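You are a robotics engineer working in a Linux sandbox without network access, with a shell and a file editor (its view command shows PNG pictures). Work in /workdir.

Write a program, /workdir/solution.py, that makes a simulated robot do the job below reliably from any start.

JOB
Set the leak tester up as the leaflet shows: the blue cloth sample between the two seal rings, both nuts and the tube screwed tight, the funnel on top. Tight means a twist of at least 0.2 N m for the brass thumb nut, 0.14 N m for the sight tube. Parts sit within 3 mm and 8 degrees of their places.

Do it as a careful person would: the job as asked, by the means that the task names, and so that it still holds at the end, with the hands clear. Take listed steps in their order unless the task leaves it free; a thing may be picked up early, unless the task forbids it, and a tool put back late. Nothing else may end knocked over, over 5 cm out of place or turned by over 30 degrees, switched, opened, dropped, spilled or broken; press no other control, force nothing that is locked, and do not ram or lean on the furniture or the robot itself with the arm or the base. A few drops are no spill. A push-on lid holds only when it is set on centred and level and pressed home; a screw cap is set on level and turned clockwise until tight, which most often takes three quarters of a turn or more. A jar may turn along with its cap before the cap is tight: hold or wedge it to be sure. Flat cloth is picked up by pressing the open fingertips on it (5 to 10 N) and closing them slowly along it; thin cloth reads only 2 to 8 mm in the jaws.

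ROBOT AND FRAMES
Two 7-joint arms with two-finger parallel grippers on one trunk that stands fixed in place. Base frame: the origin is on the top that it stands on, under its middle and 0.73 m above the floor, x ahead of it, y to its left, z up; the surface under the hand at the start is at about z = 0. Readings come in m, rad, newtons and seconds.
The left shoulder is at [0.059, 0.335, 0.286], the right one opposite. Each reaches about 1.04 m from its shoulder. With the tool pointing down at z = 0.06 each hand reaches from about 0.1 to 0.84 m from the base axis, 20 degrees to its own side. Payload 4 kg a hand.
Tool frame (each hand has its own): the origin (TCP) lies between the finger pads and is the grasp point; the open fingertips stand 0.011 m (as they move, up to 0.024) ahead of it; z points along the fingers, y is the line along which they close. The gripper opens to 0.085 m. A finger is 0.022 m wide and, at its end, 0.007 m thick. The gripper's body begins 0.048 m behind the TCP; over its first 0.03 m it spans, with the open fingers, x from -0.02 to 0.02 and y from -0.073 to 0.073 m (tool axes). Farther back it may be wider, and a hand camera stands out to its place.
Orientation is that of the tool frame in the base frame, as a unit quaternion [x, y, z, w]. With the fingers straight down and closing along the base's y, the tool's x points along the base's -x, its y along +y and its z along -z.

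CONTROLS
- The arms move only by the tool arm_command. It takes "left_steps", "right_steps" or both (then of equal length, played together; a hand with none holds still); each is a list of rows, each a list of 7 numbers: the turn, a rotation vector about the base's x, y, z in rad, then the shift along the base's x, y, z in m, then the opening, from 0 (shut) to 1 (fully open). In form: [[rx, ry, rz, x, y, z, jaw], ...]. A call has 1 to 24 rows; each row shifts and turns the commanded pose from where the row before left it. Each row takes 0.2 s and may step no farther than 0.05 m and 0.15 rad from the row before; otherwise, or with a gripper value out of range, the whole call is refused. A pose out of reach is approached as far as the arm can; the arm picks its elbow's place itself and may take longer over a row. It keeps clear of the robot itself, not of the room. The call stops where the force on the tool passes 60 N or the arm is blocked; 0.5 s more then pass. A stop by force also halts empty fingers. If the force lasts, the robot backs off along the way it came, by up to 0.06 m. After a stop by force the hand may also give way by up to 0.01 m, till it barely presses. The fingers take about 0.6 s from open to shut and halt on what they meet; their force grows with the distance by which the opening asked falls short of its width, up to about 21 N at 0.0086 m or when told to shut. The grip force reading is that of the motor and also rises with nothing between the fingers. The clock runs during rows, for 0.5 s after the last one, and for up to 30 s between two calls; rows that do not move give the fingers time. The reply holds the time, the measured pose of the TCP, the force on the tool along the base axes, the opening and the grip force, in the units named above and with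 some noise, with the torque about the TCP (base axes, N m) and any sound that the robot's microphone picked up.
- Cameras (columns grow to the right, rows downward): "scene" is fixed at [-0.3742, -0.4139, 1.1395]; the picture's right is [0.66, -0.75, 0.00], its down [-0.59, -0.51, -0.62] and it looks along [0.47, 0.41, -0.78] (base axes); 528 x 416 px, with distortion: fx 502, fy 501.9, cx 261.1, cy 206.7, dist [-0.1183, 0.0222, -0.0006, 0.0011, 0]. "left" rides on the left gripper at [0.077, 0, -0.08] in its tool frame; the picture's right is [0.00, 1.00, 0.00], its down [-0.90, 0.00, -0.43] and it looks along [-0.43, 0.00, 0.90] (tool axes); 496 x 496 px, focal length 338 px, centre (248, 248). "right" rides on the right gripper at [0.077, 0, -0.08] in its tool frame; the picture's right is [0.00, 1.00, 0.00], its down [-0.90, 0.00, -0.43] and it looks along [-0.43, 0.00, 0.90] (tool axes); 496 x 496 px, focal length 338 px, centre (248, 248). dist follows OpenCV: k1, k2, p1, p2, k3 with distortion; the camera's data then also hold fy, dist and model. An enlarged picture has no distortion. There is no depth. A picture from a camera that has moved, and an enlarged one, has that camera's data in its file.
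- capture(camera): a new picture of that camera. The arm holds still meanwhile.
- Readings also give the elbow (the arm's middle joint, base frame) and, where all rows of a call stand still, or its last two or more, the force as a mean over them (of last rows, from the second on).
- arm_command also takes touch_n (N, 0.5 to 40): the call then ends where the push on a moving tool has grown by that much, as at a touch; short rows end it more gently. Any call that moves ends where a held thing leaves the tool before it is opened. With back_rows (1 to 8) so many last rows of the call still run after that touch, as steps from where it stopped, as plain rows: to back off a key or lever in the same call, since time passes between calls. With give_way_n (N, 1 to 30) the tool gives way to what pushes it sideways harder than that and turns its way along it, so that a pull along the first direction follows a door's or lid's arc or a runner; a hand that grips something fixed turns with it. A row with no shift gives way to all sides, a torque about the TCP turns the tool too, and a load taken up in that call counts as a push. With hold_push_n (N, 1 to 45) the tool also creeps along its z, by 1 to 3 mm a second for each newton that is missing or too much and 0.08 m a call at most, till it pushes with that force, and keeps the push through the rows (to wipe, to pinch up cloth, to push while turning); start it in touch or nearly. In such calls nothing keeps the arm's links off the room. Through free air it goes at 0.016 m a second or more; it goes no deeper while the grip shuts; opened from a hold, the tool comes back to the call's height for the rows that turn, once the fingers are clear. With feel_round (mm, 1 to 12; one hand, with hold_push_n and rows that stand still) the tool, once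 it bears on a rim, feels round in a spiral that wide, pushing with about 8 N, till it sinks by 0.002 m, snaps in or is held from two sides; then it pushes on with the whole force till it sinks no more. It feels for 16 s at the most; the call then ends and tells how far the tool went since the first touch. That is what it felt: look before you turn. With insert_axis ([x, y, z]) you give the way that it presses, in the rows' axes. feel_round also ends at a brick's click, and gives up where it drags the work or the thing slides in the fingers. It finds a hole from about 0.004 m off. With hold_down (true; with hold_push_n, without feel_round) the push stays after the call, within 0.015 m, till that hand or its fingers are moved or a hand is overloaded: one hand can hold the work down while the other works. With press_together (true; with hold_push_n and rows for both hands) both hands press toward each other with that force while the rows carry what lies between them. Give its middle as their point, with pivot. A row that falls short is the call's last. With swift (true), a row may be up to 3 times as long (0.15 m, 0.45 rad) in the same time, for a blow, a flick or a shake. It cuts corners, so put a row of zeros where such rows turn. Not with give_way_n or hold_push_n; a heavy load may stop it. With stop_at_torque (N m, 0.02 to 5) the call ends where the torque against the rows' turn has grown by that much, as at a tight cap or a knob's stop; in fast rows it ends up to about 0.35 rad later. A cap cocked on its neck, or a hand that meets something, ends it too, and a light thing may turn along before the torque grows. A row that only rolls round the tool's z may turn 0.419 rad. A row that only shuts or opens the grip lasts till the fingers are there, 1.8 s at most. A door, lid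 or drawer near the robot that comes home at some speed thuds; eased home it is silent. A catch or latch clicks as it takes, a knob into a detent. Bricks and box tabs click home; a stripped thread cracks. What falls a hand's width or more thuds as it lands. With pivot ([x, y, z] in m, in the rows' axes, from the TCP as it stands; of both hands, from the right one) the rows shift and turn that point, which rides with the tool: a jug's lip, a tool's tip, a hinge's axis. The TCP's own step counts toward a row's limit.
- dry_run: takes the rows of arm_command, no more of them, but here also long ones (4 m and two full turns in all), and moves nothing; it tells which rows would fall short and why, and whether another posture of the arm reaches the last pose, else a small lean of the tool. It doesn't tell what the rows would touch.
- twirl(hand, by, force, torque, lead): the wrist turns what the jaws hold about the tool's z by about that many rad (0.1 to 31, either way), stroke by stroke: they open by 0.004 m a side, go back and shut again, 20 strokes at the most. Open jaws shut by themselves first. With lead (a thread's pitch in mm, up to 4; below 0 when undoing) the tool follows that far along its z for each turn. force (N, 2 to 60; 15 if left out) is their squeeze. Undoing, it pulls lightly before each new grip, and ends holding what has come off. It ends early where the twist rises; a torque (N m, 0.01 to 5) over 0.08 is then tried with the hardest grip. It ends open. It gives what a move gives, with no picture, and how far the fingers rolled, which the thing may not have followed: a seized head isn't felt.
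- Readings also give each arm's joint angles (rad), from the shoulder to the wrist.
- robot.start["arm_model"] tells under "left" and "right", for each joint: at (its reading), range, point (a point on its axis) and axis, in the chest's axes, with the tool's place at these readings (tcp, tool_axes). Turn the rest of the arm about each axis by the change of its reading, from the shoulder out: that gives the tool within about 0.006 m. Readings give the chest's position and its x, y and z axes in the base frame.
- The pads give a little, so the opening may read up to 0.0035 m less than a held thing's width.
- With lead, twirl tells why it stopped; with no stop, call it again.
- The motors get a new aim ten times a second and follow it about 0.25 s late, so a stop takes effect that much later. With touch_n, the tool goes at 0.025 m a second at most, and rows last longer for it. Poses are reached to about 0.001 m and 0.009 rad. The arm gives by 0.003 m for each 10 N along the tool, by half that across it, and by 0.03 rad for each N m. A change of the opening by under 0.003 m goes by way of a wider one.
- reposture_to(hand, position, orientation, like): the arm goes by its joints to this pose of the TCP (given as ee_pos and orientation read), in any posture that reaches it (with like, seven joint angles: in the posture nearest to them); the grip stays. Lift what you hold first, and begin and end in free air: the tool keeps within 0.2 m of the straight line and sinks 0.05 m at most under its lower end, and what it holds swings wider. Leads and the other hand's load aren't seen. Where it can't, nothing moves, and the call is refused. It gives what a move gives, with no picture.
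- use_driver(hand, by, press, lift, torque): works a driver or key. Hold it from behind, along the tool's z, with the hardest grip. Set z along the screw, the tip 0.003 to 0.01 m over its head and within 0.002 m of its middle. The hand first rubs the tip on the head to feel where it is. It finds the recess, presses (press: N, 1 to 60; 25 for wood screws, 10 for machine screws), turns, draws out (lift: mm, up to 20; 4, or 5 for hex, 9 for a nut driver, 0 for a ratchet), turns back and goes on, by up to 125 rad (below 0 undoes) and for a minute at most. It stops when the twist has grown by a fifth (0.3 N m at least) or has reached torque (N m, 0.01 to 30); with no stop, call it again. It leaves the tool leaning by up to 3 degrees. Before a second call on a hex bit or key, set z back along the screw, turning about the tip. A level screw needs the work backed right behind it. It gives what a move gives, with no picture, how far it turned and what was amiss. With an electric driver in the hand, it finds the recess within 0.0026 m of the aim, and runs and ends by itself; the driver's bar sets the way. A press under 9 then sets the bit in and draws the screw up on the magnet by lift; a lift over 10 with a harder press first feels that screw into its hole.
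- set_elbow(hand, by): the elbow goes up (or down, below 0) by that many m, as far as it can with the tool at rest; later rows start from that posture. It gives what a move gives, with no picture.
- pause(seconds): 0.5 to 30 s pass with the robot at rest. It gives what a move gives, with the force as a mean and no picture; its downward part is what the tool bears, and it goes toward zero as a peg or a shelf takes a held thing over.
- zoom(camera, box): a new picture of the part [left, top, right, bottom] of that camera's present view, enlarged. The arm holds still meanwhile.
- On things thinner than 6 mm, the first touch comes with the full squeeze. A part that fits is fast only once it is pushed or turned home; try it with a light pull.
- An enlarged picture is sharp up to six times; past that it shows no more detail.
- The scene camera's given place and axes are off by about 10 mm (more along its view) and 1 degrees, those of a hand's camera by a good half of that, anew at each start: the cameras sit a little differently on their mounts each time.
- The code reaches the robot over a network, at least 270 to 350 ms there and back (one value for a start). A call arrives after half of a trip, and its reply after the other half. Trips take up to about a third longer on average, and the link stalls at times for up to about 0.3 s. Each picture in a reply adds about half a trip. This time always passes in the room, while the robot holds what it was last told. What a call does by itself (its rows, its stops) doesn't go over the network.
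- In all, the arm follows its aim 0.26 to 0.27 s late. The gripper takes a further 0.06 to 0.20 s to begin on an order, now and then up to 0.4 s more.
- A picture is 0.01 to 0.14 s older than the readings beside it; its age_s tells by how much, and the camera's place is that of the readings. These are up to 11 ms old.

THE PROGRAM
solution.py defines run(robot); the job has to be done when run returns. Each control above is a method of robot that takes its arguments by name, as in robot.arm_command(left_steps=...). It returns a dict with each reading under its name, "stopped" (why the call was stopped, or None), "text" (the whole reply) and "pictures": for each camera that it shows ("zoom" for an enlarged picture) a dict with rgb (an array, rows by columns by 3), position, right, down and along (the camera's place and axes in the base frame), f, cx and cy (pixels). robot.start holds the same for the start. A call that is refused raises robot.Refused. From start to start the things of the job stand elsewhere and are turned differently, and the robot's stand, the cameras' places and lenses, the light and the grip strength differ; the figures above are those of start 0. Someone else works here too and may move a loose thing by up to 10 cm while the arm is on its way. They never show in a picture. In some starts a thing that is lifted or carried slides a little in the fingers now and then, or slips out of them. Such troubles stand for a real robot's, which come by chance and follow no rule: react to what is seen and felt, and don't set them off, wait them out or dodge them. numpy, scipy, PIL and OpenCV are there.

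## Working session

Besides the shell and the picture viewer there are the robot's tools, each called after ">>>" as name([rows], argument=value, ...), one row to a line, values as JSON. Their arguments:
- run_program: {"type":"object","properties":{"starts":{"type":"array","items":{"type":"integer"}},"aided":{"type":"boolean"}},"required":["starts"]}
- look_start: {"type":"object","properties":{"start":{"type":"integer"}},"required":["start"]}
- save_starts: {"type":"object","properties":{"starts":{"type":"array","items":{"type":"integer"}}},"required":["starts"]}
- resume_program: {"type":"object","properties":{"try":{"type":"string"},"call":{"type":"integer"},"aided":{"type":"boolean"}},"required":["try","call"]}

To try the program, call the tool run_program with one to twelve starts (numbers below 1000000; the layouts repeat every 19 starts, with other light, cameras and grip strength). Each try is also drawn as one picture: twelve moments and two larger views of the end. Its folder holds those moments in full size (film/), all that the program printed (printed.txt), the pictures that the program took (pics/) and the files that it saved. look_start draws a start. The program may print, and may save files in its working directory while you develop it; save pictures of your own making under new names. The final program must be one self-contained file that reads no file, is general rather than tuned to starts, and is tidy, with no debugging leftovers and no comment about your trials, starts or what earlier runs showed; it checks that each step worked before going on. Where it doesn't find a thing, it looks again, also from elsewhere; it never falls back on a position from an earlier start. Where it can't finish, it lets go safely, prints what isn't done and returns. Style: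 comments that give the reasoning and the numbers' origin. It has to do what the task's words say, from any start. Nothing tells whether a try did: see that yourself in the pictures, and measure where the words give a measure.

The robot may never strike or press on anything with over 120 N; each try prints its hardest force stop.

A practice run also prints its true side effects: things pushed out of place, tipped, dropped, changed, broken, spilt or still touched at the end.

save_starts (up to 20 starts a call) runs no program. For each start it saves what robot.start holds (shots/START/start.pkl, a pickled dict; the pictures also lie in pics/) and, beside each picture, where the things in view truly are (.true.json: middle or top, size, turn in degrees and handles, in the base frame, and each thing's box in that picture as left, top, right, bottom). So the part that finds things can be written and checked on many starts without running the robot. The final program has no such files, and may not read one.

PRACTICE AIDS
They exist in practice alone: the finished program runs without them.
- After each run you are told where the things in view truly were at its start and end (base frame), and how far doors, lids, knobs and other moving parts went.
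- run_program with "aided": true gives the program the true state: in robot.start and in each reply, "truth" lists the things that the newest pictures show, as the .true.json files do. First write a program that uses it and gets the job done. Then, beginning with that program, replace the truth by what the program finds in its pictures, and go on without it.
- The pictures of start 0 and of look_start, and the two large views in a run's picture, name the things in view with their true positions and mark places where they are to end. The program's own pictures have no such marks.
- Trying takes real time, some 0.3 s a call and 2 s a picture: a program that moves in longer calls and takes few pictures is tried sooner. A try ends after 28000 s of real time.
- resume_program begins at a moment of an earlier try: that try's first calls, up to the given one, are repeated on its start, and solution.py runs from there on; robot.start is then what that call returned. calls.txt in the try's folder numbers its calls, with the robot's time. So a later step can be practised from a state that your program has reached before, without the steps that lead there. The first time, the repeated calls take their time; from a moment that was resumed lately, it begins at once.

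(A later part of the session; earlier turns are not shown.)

View /workdir/v/end023.png

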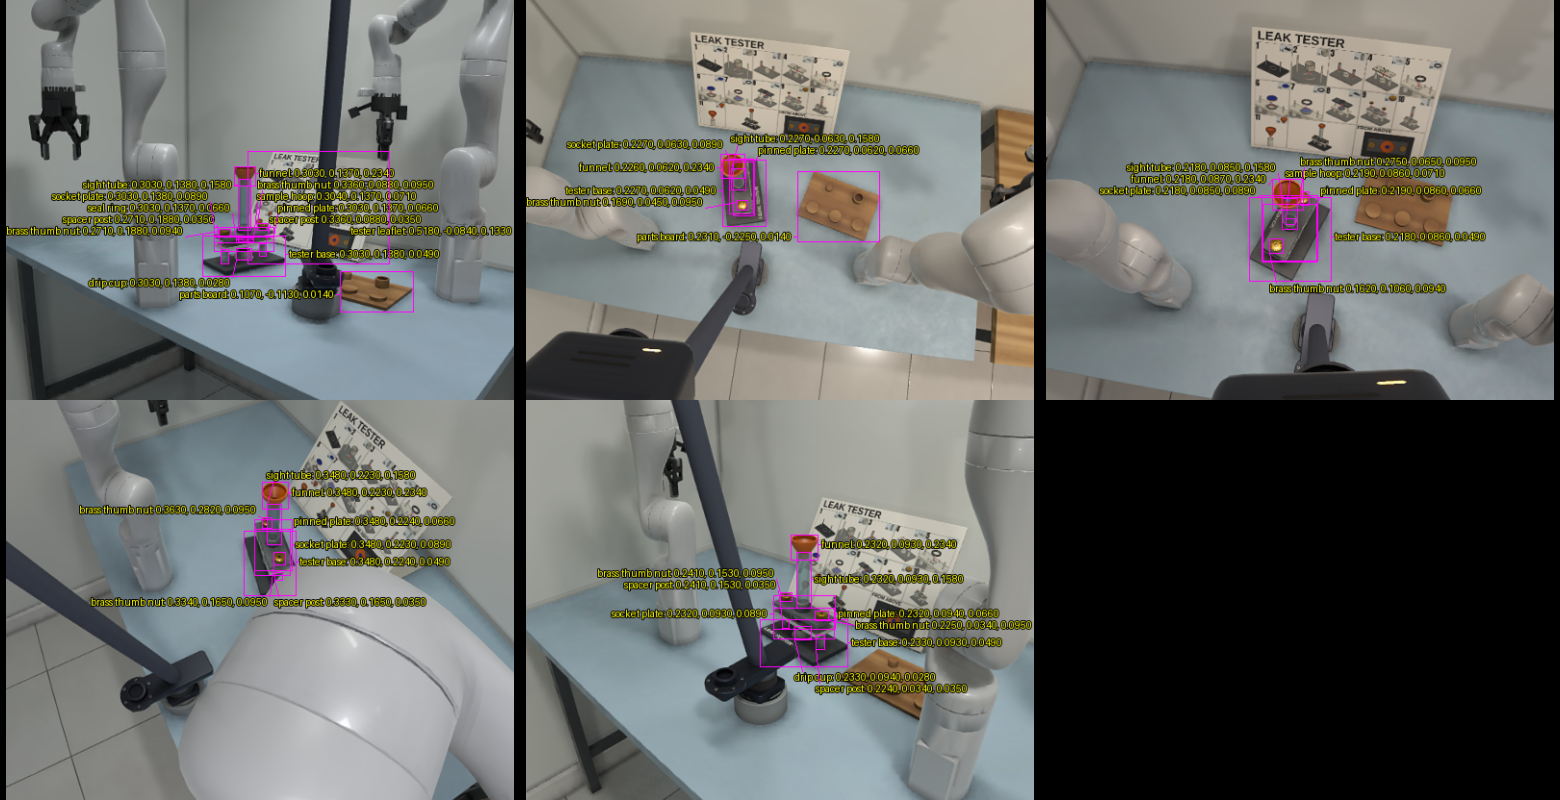

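```bash
cd /workdir; cat src/g_job.py
```

```text
# ---------------------------------------------------------------- the job

class Step(typing.NamedTuple):
    """A step of the leaflet; lengths in mm. The heights, above the table, add up from the parts' sizes;
    a thread's start and pitch are as the hand feels them."""
    name: str
    x: float            # along the base
    seat: float         # the part's underside when it is home
    entry: float        # the top of what guides it there
    guide: str
    start: float = 0    # for a screwed part: its underside where the thread takes
    pitch: float = 0
    twist: float = 0    # N m: 0.05 over what the job asks for, and less than the 0.3 that a 21 N grip holds


STEPS = [
    Step('drip cup', 0, 15, 21, 'base'),
    Step('spacer post', -STUD, 15, 98, 'base'),
    Step('spacer post', STUD, 15, 98, 'base'),
    Step('pinned plate', 0, 55, 98, 'base'),
    Step('seal ring', 0, 64, 77.5, 'pinned plate'),
    Step('sample hoop', 0, 69, 77.5, 'pinned plate'),
    Step('seal ring', 0, 74, 77.5, 'pinned plate'),
    Step('socket plate', 0, 79, 98, 'base'),
    Step('thumb nut', -STUD, 88, 98, 'base', 93.6, 1, 0.25),
    Step('thumb nut', STUD, 88, 98, 'base', 93.6, 1, 0.25),
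    Step('sight tube', 0, 88, 100, 'socket plate', 93.6, 2, 0.19),
    Step('funnel', 0, 212, 228, 'sight tube'),
]
COVERS = {'pinned plate': STEPS[0], 'socket plate': STEPS[6]}
WANTED = collections.Counter(['leaflet', 'base', 'parts board', *(step.name for step in STEPS)])
# Where the hands look for things: arm, azimuth from its shoulder (outward positive), the wrist's radius, lean.
LOOKOUTS = [(1, -0.8, 0.26, 0.25), (1, -0.1, 0.26, 0.25), (0, -0.7, 0.26, 0.25), (0, 0.0, 0.26, 0.25),
            (0, 0.7, 0.26, 0.25), (0, 1.2, 0.27, 0.0), (0, 0.3, 0.42, 0.25), (0, -0.3, 0.42, 0.25),
            (0, -1.2, 0.27, 0.0), (1, -1.2, 0.27, 0.0), (1, -0.5, 0.42, 0.25), (1, 0.5, 0.27, 0.1)]


class Job:
    def __init__(self, robot):
        self.robot = robot
        self.arms = [Arm(robot, 'left'), Arm(robot, 'right')]
        self.bench = Bench([(0, 0), *(arm.shoulder for arm in self.arms)])
        self.arm = self.arms[0]     # the one at work
        self.part = None            # the thing it works on
        self.plan = None            # how
        self.in_hand = None         # that thing's pose in the tool's frame, while it is held
        self.fitted = {}            # step: its part on the tester
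        self.tight = set()          # the steps whose part has been screwed tight

    # -- getting about

    def held(self):
        return [self.part] if self.in_hand else []

    def clearance(self, poses):
        space, gap = Space(self.bench, *self.held()), max(self.arm.gap, self.arm.jaw * FULL_GAP)
        return (space.clearance(pose, gap, self.in_hand and (self.part.shape, self.in_hand)) for pose in poses)

    def travel(self, goal):
        """Takes the lowest route that is clear, so that a part that slips out has not far to fall."""
        arm, asked = self.arm, 0
        if arm.wound_up(0.9) and arm.pose.p[2] > 0.28 and not self.in_hand:
            if next(self.clearance([arm.pose.moved(Z * -0.05)])) > 0.05:     # the tool may sink that far meanwhile
                arm.unwind()
        ends = list(zip((arm.pose, goal), self.clearance((arm.pose, goal))))
        heights = min(arm.pose.p[2], goal.p[2]) + np.arange(12) * 0.03
        for height, pull_in in itertools.product(heights, (0, 0.08, -0.06)):
            route = arm.route(arm.pose, goal, height, pull_in)
            # 18 mm covers the corners that the arm cuts; near its ends a route can't be clearer than they are.
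            margins = [min(0.018, *(clear - 3 * MM + 0.1 * length((pose.p - end.p)[:2]) for end, clear in ends))
                       for pose in route]
            if asked < 6 and all(clear > margin for clear, margin in zip(self.clearance(route), margins)):
                asked += 1
                if arm.can_follow(route):
                    self.follow(route)
                    if length(arm.pose.p - goal.p) >= 0.01: dev('SHORT', ((arm.pose.p - goal.p) * 1e3).round(), arm.text[:150])  # DEV
                    return not arm.stopped and length(arm.pose.p - goal.p) < 0.01
        return False

    def uncharted(self, pose):
        """Whether the hand may meet a wall there: it is off the ground where the things stood, and farther
        from the shoulder than with the arm folded."""
        return any(length((corner - self.arm.shoulder)[:2]) > 0.385 and self.bench.inside(corner) < -0.12
                   for corner in pose(HAND_BODY.corners))

    def follow(self, route):
        """Follows a route; where it leads into the uncharted, slowly and by touch."""
        arm, wary = self.arm, self.uncharted(route[-1])
        safe = list(itertools.takewhile(lambda pose: not (wary and self.uncharted(pose)), route))
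        arm.follow(safe or route[:1])
        if wary and not arm.stopped:
            dev('WARY', len(route) - len(safe))  # DEV
            arm.follow([arm.pose, *route[len(safe):]], touch_n=10)
            if arm.stopped and self.uncharted(arm.pose):
                print(f'The {arm.side} hand has touched something at {arm.pose.p.round(2)}.')
                middle = self.bench.one('base') or self.bench.one('column')
                into = unit((arm.pose.p - middle.pose.p) * (1, 1, 0))
                self.bench.felt.append((max(arm.pose(HAND_BODY.corners), key=into.dot), into))
                arm.straight(arm.pose.moved(into * -0.03))

    def travel_near(self, poses, margin=0.02):
        """Goes to the first of these poses that is possible."""
        return any(self.arm.strain(pose) < math.inf and next(self.clearance([pose])) > margin and self.travel(pose)
                   for pose in poses)

    def go(self, goal):
        if not self.travel(goal):
            self.arm.failures.append(goal)
            raise Trouble(f'the {self.arm.side} hand finds no way to {goal.p.round(2)}')

    def above(self, pose, least=RISE):
        """The nearest pose over this one at which the hand and its load are well clear of everything."""
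        poses = [pose.moved(way_out(pose) * (least + more)) for more in np.arange(0, 0.1, 0.015)]
        clear = (p for p, room in zip(poses, self.clearance(poses)) if room > 0.01 and self.arm.strain(p) < math.inf)
        return next(clear, poses[0])

    def rise(self, least=RISE):
        self.arm.straight(self.above(self.arm.pose, least), step=0.012)

    def sticks(self, force):
        """Lifts the part a little; returns whether it resists that with that force."""
        self.arm.straight(self.arm.pose.moved(way_out(self.arm.pose) * 0.012), touch_n=force)
        return bool(self.arm.stopped)

    def park(self, arm):
        """Moves the arm to its own side, as far round as the wall allows."""
        if not arm.parked:
            self.arm = arm
            azimuths = np.arange(1.0, -0.5, -0.2) * arm.outward
            self.travel_near([arm.posed(azimuth, 0.28, 0.3, arm.outward) for azimuth in azimuths], 0.03)
            arm.parked = True

    def use(self, arm):
        self.park(self.arms[arm is self.arms[0]])
        self.arm, arm.parked = arm, False

    # -- looking for things

    def look_at(self, point, distance, twist, aside=0.0, half_width=None):
        """A picture of the point from high up (the tube may stand anywhere), near that twist if the arm can."""
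        options = []
        for more, lean in itertools.product(np.arange(-3, 4) * 0.4, (0.0, 0.25, -0.25, 0.5)):
            tool = Pose(R=tool_axes(bearing(point - self.arm.shoulder) - twist - more, lean))
            tool = tool.moved(point - (tool * CAMERA)((aside, -0.1 * distance, distance)))
            options.append((abs(more) + abs(lean) + self.arm.strain(tool), tool))
        if self.travel_near([tool for _, tool in sorted(options, key=lambda option: option[0]) if tool.p[2] > 0.19]):
            return [self.arm.look(point if half_width else None, half_width)]
        return []

    def look_round(self, lookouts, offset=0.0):
        views = []
        for index, azimuth, radius, lean in lookouts:
            self.use(self.arms[index])
            azimuth = (azimuth - offset) * self.arm.outward
            pointing = heading(azimuth) * math.sin(lean) - Z * math.cos(lean)
            if self.travel_near([self.arm.posed(azimuth, radius, 0.31, 0.0, pointing)]):
                views.append(self.arm.look())
        return views

    def chart(self, views):
        return Chart(views, [(t.shape, t.pose) for t in self.bench.things if t.name in ('leaflet', 'column')])

    def recognise(self, views, names=tuple(LOOKS)):
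        """Looks in the pictures for what is missing of these; returns whether all is there now."""
        chart = self.chart(views)
        for name in names:
            if len(self.bench.all(name)) < WANTED[name]:
                find(self.bench, chart, name, WANTED[name] - len(self.bench.all(name)))
                dev('find', name, [(t.middle.round(3), round(t.pose.axis[2], 2), round(t.dev[0], 2)) for t in self.bench.all(name) if not t.fitted])  # DEV
        return all(len(self.bench.all(name)) == WANTED[name] for name in names)

    def survey(self):
        """Finds the leaflet first, since it tells where the wall is, then the base, then all the rest."""
        TAG[0] = 'start'  # DEV
        views = [arm.view(self.robot.start['pictures'][arm.side]) for arm in self.arms]
        TAG[0] = 'survey'  # DEV
        for self.arm in self.arms:
            if not self.recognise(views, ['leaflet']):
                for azimuth in (bearing(self.arm.wrist(self.arm.pose)), -0.7 * self.arm.outward):
                    if self.travel_near([self.arm.posed(azimuth, 0.27, 0.33)]):
                        views.append(self.arm.look())
        views += self.look_round(LOOKOUTS[:5])
        if not self.recognise(views, ['leaflet', 'base']):
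            views += self.look_round(LOOKOUTS, 0.3)
            self.recognise(views, ['leaflet', 'base'])
        if not self.bench.one('base'):
            raise Trouble('the base is nowhere to be seen')
        TAG[0] = 'calib'  # DEV
        for arm in self.arms:
            self.calibrate(arm, [view for view in views if view.mount is arm.mount])
        for leaflet in self.bench.all('leaflet'):
            likeness(self.bench, leaflet, views)
        TAG[0] = 'survey2'  # DEV
        self.recognise(views + self.look_round(LOOKOUTS[:4:-1]))
        self.bench.stake_out()

    def calibrate(self, arm, views):
        """The cameras sit some 5 mm off their given places. The base, seen from all round, tells how."""
        self.use(arm)
        for more in (0.0, 0.4):
            for twist, distance, aside in ((-1.6, 0.3, 0.06), (-0.5, 0.36, -0.09), (0.5, 0.3, 0.08), (1.6, 0.3, -0.05)):
                views += self.look_at(self.bench.one('base').pose(Z * 0.03), distance, twist + more, aside, 0.125)
            fit = calibrate(self.bench, views)
            dev('calib', arm.side, len(views), (arm.mount * 1e3).round(1), round(fit, 2))  # DEV
            if fit > 0.7:
                return
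            arm.mount[:] = 0
        raise Trouble(f'the {arm.side} camera does not show the base as it should')

    def close_views(self, point):
        return [view for twist in (-0.9, 0.9) for view in self.look_at(point * (1, 1, 0) + Z * 0.02, 0.36, twist)]

    def review(self, views):
        """Follows up the loose things that these pictures should show and don't: they have been moved."""
        for thing in self.bench.others(*self.bench.tester(), *self.held()):
            known = thing.pose
            if thing.name in LOOKS and showing(self.bench, thing, views) and likeness(self.bench, thing, views) < 0.6:
                dev('doubt', thing.name)  # DEV
                self.bench.things.remove(thing)
                if not self.recognise(views, [thing.name]):
                    self.bench.things.append(thing)     # till it is seen elsewhere, keep clear of its place
            thing.pose = known

    def examine(self, suspect):
        """Looks at a suspect from three sides; returns (likeness, thing) for what is there."""
        def unease(arm):    # an arm moves most freely about 0.38 from its shoulder
            return abs(length((suspect.middle - arm.shoulder)[:2]) - 0.38) + 0.1 * arm.parked

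        views, enlarged = [], []
        for arm in sorted(self.arms, key=unease):
            for twist in (-1.2, 0.0, 1.2) if len(views) < 2 else ():
                self.use(arm)
                for view in self.look_at(suspect.middle, 0.3, twist):
                    views.append(view)
                    enlarged.append(arm.look(suspect.middle, suspect.shape.size / 2 + 0.03))
        return identify(self.bench, suspect, views, enlarged) if views else (0.0, suspect)

    def seek(self, step):
        """Looks for the step's part: where it was last, then all round, then all round from other places.

        The fewer places are left, the less likeness is enough.
        """
        TAG[0] = 'seek'  # DEV
        views = self.close_views(self.part.middle) if self.part else []
        set_down, self.part, found = self.part and self.part.fitted, None, []
        for offset, enough in ((None, 0.7), (0.0, 0.65), (0.3, 0.55))[not views:]:
            if offset is not None:
                views += self.look_round(LOOKOUTS, offset)
                self.review(views)
            if set_down and self.in_place(step, views):
                return
            likeliest = suspects(self.bench, self.chart(views), step.name, self.first_rest(step))
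            for suspect in likeliest[:2 if offset is None else 4]:
                if all(match < 0.85 and length((suspect.middle - thing.middle)[:2]) > 0.01 for match, thing in found):
                    found.append(self.examine(suspect))
                    dev('examined', suspect.middle.round(3), found[-1][1].middle.round(3), found[-1][1].pose.axis.round(2), round(found[-1][0], 2))  # DEV
            if found and ranked(found)[0][0] > enough:
                self.bench.things.append(ranked(found)[0][1])
                return
        if all(thing.fitted for thing in self.bench.all(step.name)):
            raise Lost(f'the {step.name} is nowhere to be seen')

    def in_place(self, step, views):
        """Whether a part that was felt to reach its seat is seen there after all."""
        thing = Thing(step.name, self.seat(step))
        thing.fitted, expected = True, thing.pose
        if likeness(self.bench, thing, views) < 0.8 or not near(thing.pose, expected):
            return False
        self.bench.things.append(thing)
        self.fitted[step] = thing
        return True

    # -- handling

    def beside(self, hover):
        """Poses near this one that give a second angle of view."""
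        shifts = [hover.R @ shift * (1, 1, 0) + Z * 0.02 for shift in (Y * 0.07, Y * -0.07, X * 0.06, X * -0.06)]
        shifts[:2] = sorted(shifts[:2], key=lambda shift: length(hover.p + shift - self.arm.pose.p))
< truncated lines 281-440 >
...er(), if need be from both sides; returns whether it is seen.

        The cup and the upper ring are held by a few millimetres only, and a part that fell may have knocked
        them out. So they are checked before their plate covers them, and if need be fitted anew.
        """
        covered = self.fitted.get(COVERS.get(step.name))
        for skip in (0, 1, 1):      # the nearest side first, then always the other
            if not self.travel_near(self.beside(hover())[skip:], 0.015):
                return False
            view, self.part.pose = self.arm.look(self.seat(step).p, 0.11), self.carried()
            seen = self.check_tester([view])
            if not (seen or skip):
                self.find_tester()
            elif not covered or self.sits(covered, view):
                return seen
        self.part = self.uncover(planner, step)
        raise Trouble(f'the {covered.name} has left its place')

    def uncover(self, planner, step):
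        """Stands the plate down again, so that what it is to cover can be fitted anew; returns that part."""
        self.stand_down(planner, resting(step.name, 0))
        return self.fitted.pop(COVERS[step.name])

    def fit(self, planner, step):
        """Puts the part in the hand onto the tester."""
        arm, thing, end = self.arm, self.part, planner.seatings[self.arm][1]
        spin = self.seat(step).inverse() * end
        high, low = max(step.entry, 98) + 20, step.start or step.seat       # high: clear of the studs too

        def tool_for(z):
            return standing(self.seat(step) * spin, z * MM) * self.in_hand.inverse()

        # A plate or the funnel hides its seat from right above.
        seen = width(step.name) > 0.05 and self.look_under(planner, step, lambda: tool_for(high))
        self.go(tool_for(high))
        view = arm.look(self.carried()(thing.shape.middle) if seen else self.seat(step).p + Z * 0.02, 0.09)
        if not self.check_hold(view) or length((self.in_hand.p - grip_on(step.name).inverse().p)[:2]) > 0.012:
            raise Trouble(f'the {step.name} sits badly in the fingers')
        if not (seen or self.check_tester([view])):
            self.find_tester()
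            self.go(tool_for(high))
        arm.settle(tool_for(high), 1.5 * MM, 5 * MM)
        arm.straight(tool_for(step.entry + 5), step=0.012)
        arm.settle(tool_for(step.entry + 5), 0.35 * MM, 1.5 * MM)       # the holes leave 0.4 to 1 mm of play
        short = self.press_down(low * MM)
        # A thread's first turn catches on the rim, and a twist lets it drop in. Else (0) the hand feels round.
        for twist in (-0.15, 0, 0.15) if step.twist else (0,):
            if short > 2 * MM:
                if twist:
                    arm.play([[0, 0, twist, 0, 0, 0, 0]] * 5 + arm.still(2), hold_push_n=4, insert_axis=[0, 0, -1])
                else:
                    arm.play(arm.still(2), hold_push_n=8, feel_round=3)
                short = self.press_down(low * MM)
        if abs(short) > 2 * MM:     # the height in the fingers is known to 1.5 mm
            arm.failures.append(arm.pose)
            if step.name in COVERS and 0 < short < 4.5 * MM:    # a ring that rides on a pin stands 3.5 mm proud
                self.rise()
                self.uncover(planner, step).fitted = False
                self.part = None
            raise Trouble(f'the {step.name} stops {short / MM:.0f} mm above its place')
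        if step.twist:
            self.screw_on(step)
        else:
            self.let_go(NARROW)
            thing.pose, thing.fitted = self.seat(step) * spin, True
            self.rise(max(RISE, (high - step.seat) * MM))
            self.check_seat(step)

    def sits(self, thing, view):
        """Whether the picture shows a part on the tester as near its place as the job demands."""
        free = freedoms([X * 2 * MM, Y * 2 * MM], [X * 0.003, Y * 0.003, Z * 0.02])
        pose, fit = refine([view], [(thing.shape, Pose())], thing.pose, free, self.bench.bodies(thing), COARSE + FINE)
        dev('seated', ((pose.p - thing.pose.p) * 1e3)[:2].round(1), round(fit, 2))  # DEV
        if fit < 0.72 * LOOKS[thing.name].match or not near(pose, thing.pose):     # others' edges give about half
            return False
        thing.pose = pose
        return True

    def check_seat(self, step):
        """Looks at the part, now that the hand is off it."""
        if not self.sits(self.part, self.look_at_part(self.part.pose)):
            raise Trouble(f'the {step.name} does not sit as it should')
        self.fitted[step] = self.part

    # -- threads

    def screw_on(self, step):
        """The part in the fingers stands where its thread takes; from now on it is part of the tester."""
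        self.part.pose, self.part.fitted = self.first_rest(step), True
        self.fitted[step], self.in_hand = self.part, None
        self.twirl(step)

    def twirl(self, step):
        """Screws the part between the fingers down and lifts the hand off it.

        The socket plate rocks on the rings, so a nut stops as it meets the plate till the other nut is on.
        """
        arm, thing = self.arm, self.part
        alone = step.name == 'thumb nut' and sum(nut.fitted for nut in self.bench.all(step.name)) < 2
        lowest = step.seat - (0.2 if alone else 5)      # the rings give, and the fingers lose a little each stroke
        height, total = thing.pose.p[2] / MM, 0.0
        while (angle := (height - lowest) / step.pitch * 2 * math.pi) > 0.5 and step not in self.tight:
            # Stroke by stroke the fingers creep up the part, so they are set back after every two turns.
            crept = (arm.pose * grip_on(step.name).inverse()).p[2] - thing.pose.p[2]
            if total and crept > MM:
                arm.straight(arm.pose.moved(Z * -crept), touch_n=5)
            reply = self.robot.twirl(hand=arm.side, by=min(angle, 13), force=60, torque=step.twist, lead=step.pitch)
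            arm.read(reply)
            arm.jaw = min(1.0, arm.gap / FULL_GAP + 0.01)
            total += reply['fingers rolled']
            height -= max(reply['fingers rolled'], 0.3) / (2 * math.pi) * step.pitch
            thing.pose = standing(thing.pose, max(height, step.seat) * MM)      # it may not have followed the fingers
            dev('twirl %.1f/%.1f' % ((arm.pose * grip_on(step.name).inverse()).p[2] * 1e3, height), (arm.stopped or '')[:70], round(reply['fingers rolled'], 1), reply['strokes'])  # DEV
            slips_at = re.search(r'at about ([\d.]+) N m', arm.stopped or '')
            if 'rose to the torque' in (arm.stopped or '') or slips_at and float(slips_at[1]) > step.twist - 0.03:
                self.tight.add(step)
            elif arm.stopped:
                raise Trouble(f'turning the {step.name}: {arm.stopped}')
        if step in self.tight and height > step.seat + 2.5:
            self.undo(step)
            raise Trouble(f'the {step.name} binds before it is down')
        if total > 1.5:     # more than the pads' give: it has turned, which changes the load on the other nut
            self.tight -= {other for other in STEPS if other.name == step.name and other != step}
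        if not (alone or step in self.tight):
            raise Trouble(f'the {step.name} turns without getting tight')
        arm.open_to(width(step.name) + WIDE)
        self.rise()
        self.check_seat(step)

    def undo(self, step):
        """Takes a part that has gone on crooked off its thread again."""
        arm, thing = self.arm, self.part
        self.tight.discard(step)
        for _ in range(3):      # a call makes under three turns, and the thread has six
            arm.read(self.robot.twirl(hand=arm.side, by=-17, torque=2 * step.twist, lead=-step.pitch))
            arm.open_to(0)
            if not self.sticks(8):
                thing.fitted, self.in_hand = False, grip_on(step.name).inverse()
                del self.fitted[step]
                return
            arm.open_to(width(step.name) + NARROW)

    def tighten(self, step, afresh):
        """Takes hold of a part on its thread anew and screws it on."""
        if step not in self.fitted:     # it has had to come off again
            return self.attempt(step, afresh)
        self.part = self.fitted[step]
        if afresh:
            self.find_tester()
        planner = Planner(self.bench, self.arms, self.part, self.part.pose)
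        if not planner.takers:
            raise Trouble(f'no hand gets at the {step.name}')
        self.use(min(planner.takers, key=lambda arm: planner.takers[arm] + 0.3 * arm.parked))
        dev('\n%d' % self.robot.clock, 'tighten', self.arm.side)  # DEV
        TAG[0] = 'tighten'  # DEV
        self.part.pose = planner.seatings[self.arm][1]
        self.reach(grip_on(step.name), WIDE)
        self.twirl(step)

    # -- a step

    def attempt(self, step, afresh):
        """One handling of the step's part: takes it unless it is in the hand, then fits it or stands it down."""
        step = next(other for other in STEPS if other not in self.fitted)   # an earlier one may have come undone
        regrip = afresh and self.in_hand
        if not self.in_hand:
            if all(t.fitted for t in self.bench.all(step.name)) or self.part not in [None, *self.bench.things]:
                self.seek(step)
                if step in self.fitted:
                    return
            plans = [(*Planner(self.bench, self.arms, t, self.seat(step)).best(), t)
                     for t in self.bench.all(step.name) if not t.fitted]
            # Of two alike, one that has fallen onto the tester is in the way of the other.
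            _, self.plan, self.part = min(plans, key=lambda plan: (not self.bench.on_tester(plan[2]), plan[0]))
            if not self.plan:
                self.drag(Planner(self.bench, self.arms, self.part, self.seat(step)))
                raise Trouble(f'no hand can take the {step.name} where it lies')
            self.part.pose = self.plan.pose
            dev('\n%d' % self.robot.clock, step.name, self.plan.arm.side, 'relay' if self.plan.rest else '', 'cost %.1f lean %.1f' % (_, turn_of(self.plan.grip.R @ DOWN)[1]), 'narrow' * (self.plan.play < WIDE))  # DEV
            self.use(self.plan.arm)
            TAG[0] = 'pick ' + step.name  # DEV
            if not self.pick():
                if not (step.twist and near(self.part.pose, self.first_rest(step))):
                    self.in_hand = None
                    raise Trouble(f'the {step.name} is stuck')
                self.press_down(step.start * MM)    # it has fallen onto its thread, and that has caught it
                return self.screw_on(step)
        TAG[0] = 'place ' + step.name  # DEV
        self.part.pose = self.carried()
        planner = Planner(self.bench, self.arms, self.part, self.seat(step))
        if self.plan.rest or regrip or self.arm not in planner.takers:
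            self.stand_down(planner, self.plan.rest or resting(step.name, 0))
        else:
            self.fit(planner, step)

    def recover(self):
        """Gets the hand clear. A part that is neither in it nor on its thread may be anywhere now."""
        arm = self.arm
        if self.in_hand and arm.gap < EMPTY:
            self.part.pose, self.in_hand = self.carried(), None
        if not self.in_hand:
            arm.open_to(arm.gap + NARROW)
            if self.part in self.bench.things and self.part not in self.fitted.values():
                self.bench.things.remove(self.part)
        try:
            wound_up = arm.wound_up(1.5) and not self.in_hand      # it is unwound high up
            self.rise(max(0.03, (0.3 if wound_up else 0.17) - arm.pose.p[2]))
        except Trouble:
            self.recover()

    def persist(self, step, action, finished):
        """Repeats the action till the step is finished. After every second failure it is told to start afresh."""
        failures, afresh = 0, False
        for _ in range(20):     # a part that falls badly takes three handlings, and each may fail
            try:
                if finished():
                    return
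                action(step, afresh)
                afresh = False
            except (Trouble, self.robot.Refused) as trouble:
                print(f'{step.name}: {trouble}')
                NOTES.append(f'{self.robot.clock:.0f} {trouble}'.replace('the ', ''))  # DEV
                failures += 1
                afresh = failures % 2 == 0
                self.recover()
        if not finished():
            raise Lost(f'the {step.name} has failed {failures} times')

    def run_down(self, step):
        """Whether the step's part is screwed down as far as its seat."""
        return step in self.tight or step in self.fitted and self.fitted[step].pose.p[2] < (step.seat + 0.5) * MM

    def assemble(self):
        self.survey()
        for step in STEPS:
            self.part = None
            self.persist(step, self.attempt, lambda: step in self.fitted)
            if step.twist:
                self.persist(step, self.tighten, lambda: self.run_down(step))
            # The nuts share the plate's load, so they are tightened by turns; three rounds leave nothing to gain.
            screwed = [other for other in STEPS if other.twist and other.name == step.name]
            if step in screwed[-1:]:
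                for other in screwed * 3:
                    self.persist(other, self.tighten, lambda: other in self.tight)
                self.tight.update(screwed)
        TAG[0] = 'end'  # DEV
        if not self.check_tester(self.close_views(self.bench.one('base').pose.p)):
            raise Lost('the finished tester does not look as it should')

    def clear_away(self):
        """Puts down what the hand still holds and takes both hands away from the tester."""
        if self.in_hand:
            try:
                planner = Planner(self.bench, self.arms, self.part, self.part.pose)
                self.stand_down(planner, self.plan.rest or resting(self.part.name, 0))
            except Trouble:
                self.arm.straight(self.arm.pose.moved(Z * -self.arm.pose.p[2]), touch_n=3)
                self.let_go(WIDE)
                self.rise()
        for arm in self.arms:
            self.park(arm)

    def run(self):
        for stage in (self.assemble, self.clear_away):
            try:
                stage()
            except (Lost, Trouble, self.robot.Refused) as error:
                print(f'Stopped: {error}')
        left = [f'fit the {step.name}' for step in STEPS if step not in self.fitted]
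        left += [f'tighten the {step.name}' for step in STEPS if step.twist and step not in self.tight]
        print('Not done: ' + ', '.join(left) if left else 'The leak tester is set up.')


class Lost(Exception):
    """The job can't go on."""


def near(pose, place):
    """Within what the job allows: 3 mm and 8 degrees."""
    return length(pose.p - place.p) < 3 * MM and pose.axis @ place.axis > math.cos(math.radians(8))
```

```bash
cd /workdir; sed -n 278,442p src/g_job.py
```

```text
        """Poses near this one that give a second angle of view."""
        shifts = [hover.R @ shift * (1, 1, 0) + Z * 0.02 for shift in (Y * 0.07, Y * -0.07, X * 0.06, X * -0.06)]
        shifts[:2] = sorted(shifts[:2], key=lambda shift: length(hover.p + shift - self.arm.pose.p))
        return [hover.moved(shift) for shift in (*shifts, Z * 0.08)]

    def reach(self, grip, play):
        """Measures the part from close by and brings the open fingers round it."""
        arm, thing = self.arm, self.part
        arm.jaw = min(1.0, (width(thing.name) + play) / FULL_GAP)
        out, half_width = way_out(thing.pose * grip), thing.shape.size / 2 + 0.012
        hover = self.above(thing.pose * grip)
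        views = [arm.look(thing.middle, half_width)] if self.travel_near(self.beside(hover), 0.015) else []
        self.go(hover)
        views.append(arm.look(thing.middle, half_width))
        pose, match = locate(self.bench, thing, views, 0.012)
        dev('found', ((pose.p - thing.pose.p) * 1e3).round(1), 'z %.1f' % (pose.p[2] * 1e3), pose.axis.round(2), round(match, 2))  # DEV
        if match < 0.3:     # no more than bare table and other things' edges give
            raise Trouble(f'the {thing.name} is not where it was')
        thing.pose = pose
        grasp = pose * grip
        arm.settle(grasp.moved(out * (hover.p - grasp.p)[2] / out[2]), 1.5 * MM, 5 * MM)
        arm.straight(grasp.moved(out * 2 * MM), touch_n=5)
        if length(arm.pose.p - grasp.p) > (4 if arm.stopped else 6) * MM:
            arm.failures.append(grasp)
            raise Trouble(f'the fingers were held up on their way to the {thing.name}')
        arm.settle(grasp, 0.4 * MM, 0.5 * MM)

    def pick(self):
        """Grips the part and lifts it; returns whether it has come free."""
        arm, thing, planned = self.arm, self.part, self.plan.grip.inverse()
        self.reach(self.plan.grip, self.plan.play)
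        seen = arm.pose.inverse() * thing.pose
        arm.open_to(0)
        dev('gap %.1f' % (arm.gap * 1e3), ((seen.p - planned.p) * 1e3).round(1), arm.force)  # DEV
        if not -5 * MM < arm.gap - width(thing.name) < 2 * MM:      # the pads give by up to 3.5 mm
            raise Trouble(f'the fingers closed to {arm.gap / MM:.0f} mm and not on the {thing.name}')
        # Closing brings the part to the middle between the pads and squares it with them.
        self.in_hand = planned.moved((seen.p - planned.p) * (1, 0, 1))
        if self.sticks(12):     # far more than any part weighs
            return False
        self.rise(RISE - 0.012)
        return True

    def look_at_part(self, pose):
        return self.arm.look(pose(self.part.shape.middle), self.part.shape.size / 2 + 0.008)

    def carried(self):
        return self.arm.pose * self.in_hand

    def check_hold(self, view):
        """Measures how the part sits in the fingers. It may have slid down or swung about the closing
        line, or have been pushed along the pads before they closed. Returns whether it was recognised."""
        body, start, (x, y, z) = [(self.part.shape, Pose())], self.carried(), self.arm.pose.R.T
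        tips = Pose(self.arm.pose(Z * (fingertip(self.arm.gap) - 4 * MM)))

        def judged(pose):
            return search([view], body, [pose], 0, 1)[0], pose

        match, pose = judged(refine([view], body, start, freedoms([x * MM, y * 0.3 * MM, z * 0.3 * MM], [y * 0.01]))[0])
        guesses = [tips.moved(Z * -down, y * angle) * tips.inverse() * start
                   for down in np.arange(0, 0.016, 0.001) for angle in np.arange(-5, 6) * 0.06]
        guesses += [start.moved(np.cross(y, Z) * way) for way in np.arange(-0.5, 0.5, 0.01) * self.part.shape.size]
        free = freedoms([x * 2 * MM, y * 0.3 * MM, z * 2 * MM], [y * 0.05])
        slid = judged(refine([view], body, search([view], body, guesses, 0, 1)[1], free)[0])
        dev('hold', (start.local(pose.p) * 1e3).round(1), round(match, 2))  # DEV
        if slid[0] > match + 0.07: dev('slid', (start.local(slid[1].p) * 1e3).round(1), turn_of(start.R.T @ slid[1].R)[1].round(2), round(slid[0], 2))  # DEV
        if slid[0] > match + 0.17:      # so many guesses gain about 0.1 by chance alone
            match, pose = slid
        self.in_hand = self.arm.pose.inverse() * pose
        return match > 0.3

    def check_tester(self, views, span=0.006):
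        """Measures where the tester stands now; returns whether the pictures show it there."""
        base, parts = self.bench.one('base').pose, self.bench.tester()
        bodies = [(t.shape, base.inverse() * t.pose) for t in parts]
        others = self.bench.bodies(*parts, *self.held()) + [(t.shape, self.carried()) for t in self.held()]
        _, pose = search(views, bodies, [base * level(0, 0, 0, a * span) for a in (0, -5, 5)], span, span / 10, others)
        pose, fit = refine(views, bodies, pose, freedoms([X * 0.01, Y * 0.01], [Z * 0.02]), others)
        dev('tester', ((pose.p - base.p) * 1e3)[:2].round(1), '%.3f' % wrap(pose.yaw - base.yaw), round(fit, 2))  # DEV
        if fit > 0.5:
            self.move_tester(pose)
        return fit > 0.5

    def move_tester(self, pose):
        change = pose * self.bench.one('base').pose.inverse()
        for part in self.bench.tester():
            part.pose = change * part.pose

    def find_tester(self):
        """Looks for the tester afresh, in case it has been moved."""
        TAG[0] = 'seek tester'  # DEV
        base = self.bench.one('base').pose
        views = self.close_views(base.p)
        rest = Bench([])
        rest.things = self.bench.others(*self.bench.tester(), *self.held())
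        find(rest, Chart(views, []), 'base', 1)
        for found in rest.all('base'):
            either_way = found.pose, found.pose * level(0, 0, 0, math.pi)
            self.move_tester(min(either_way, key=lambda pose: abs(wrap(pose.yaw - base.yaw))))
        self.check_tester(views)

    def seat(self, step):
        guide, base = self.bench.one(step.guide), self.bench.one('base').pose
        centre = guide.pose((0, 0, guide.shape.high[2]))
        return level(*centre[:2], step.seat * MM, base.yaw) * level(step.x * MM, 0)

    def first_rest(self, step):
        """Where the step's part comes to rest when it is put on: on its seat, or on its thread."""
        return standing(self.seat(step), (step.start or step.seat) * MM)

    def press_down(self, floor, push=4):
        """Lets the hand creep down, which holds its line better than rows do, till the part is borne.

        Returns how far above that floor it then is. The creep is 1.6 mm a row.
        """
        arm = self.arm
        for _ in range(5):
            before = self.carried().p[2]
            rows = arm.still(int(np.clip(4 + (before - floor) / (1.6 * MM), 4, 24)))
            arm.play(rows, hold_push_n=push, insert_axis=[0, 0, -1])
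            now = self.carried().p[2]
            if arm.stopped or arm.force[2] > push / 2 or before - now < 0.5 * MM or now < floor - 4 * MM:
                break
        dev('press %.1f' % (now * 1e3), arm.force)  # DEV
        return now - floor

    def let_go(self, play):
        self.part.pose, self.in_hand = self.carried(), None
        self.arm.open_to(width(self.part.name) + play)

    def stand_down(self, planner, rest):
        """Leaves the part on a free spot of the table."""
        arm, thing = self.arm, self.part
        _, end = planner.spot_for(arm, self.in_hand.inverse(), rest)
        if not end:
            raise Trouble(f'there is no free spot for the {thing.name}')
        self.go(end.moved(Z * 0.04) * self.in_hand.inverse())
        self.check_hold(self.look_at_part(self.carried()))
        above = end.moved(Z * 8 * MM) * self.in_hand.inverse()
        arm.straight(above, touch_n=5)
        if not arm.stopped:
            arm.settle(above, 2 * MM, 3 * MM)
        self.press_down(end.p[2], 3)
        self.let_go(WIDE if thing.pose.axis[2] > 0.9 else NARROW)
        thing.pose = at_rest(self.bench, thing, thing.pose)
        self.rise()

    def drag(self, planner):
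        """Draws a part that is hemmed in toward free room."""
        way = planner.drag()
        if way:
            arm, tool, shift = way
            self.use(arm)
            arm.jaw = 0.01
            self.go(self.above(tool, 0.03))
            arm.straight(tool.moved(Z * -self.part.shape.size), touch_n=4)
            if arm.stopped:
                arm.straight(arm.pose.moved(shift), step=0.004, hold_push_n=6)
                self.part.pose = self.part.pose.moved(shift)
            self.rise()

    def look_under(self, planner, step, hover):
        """Looks at the tester from beside the pose hover(), if need be from both sides; returns whether it is seen.

        The cup and the upper ring are held by a few millimetres only, and a part that fell may have knocked
```

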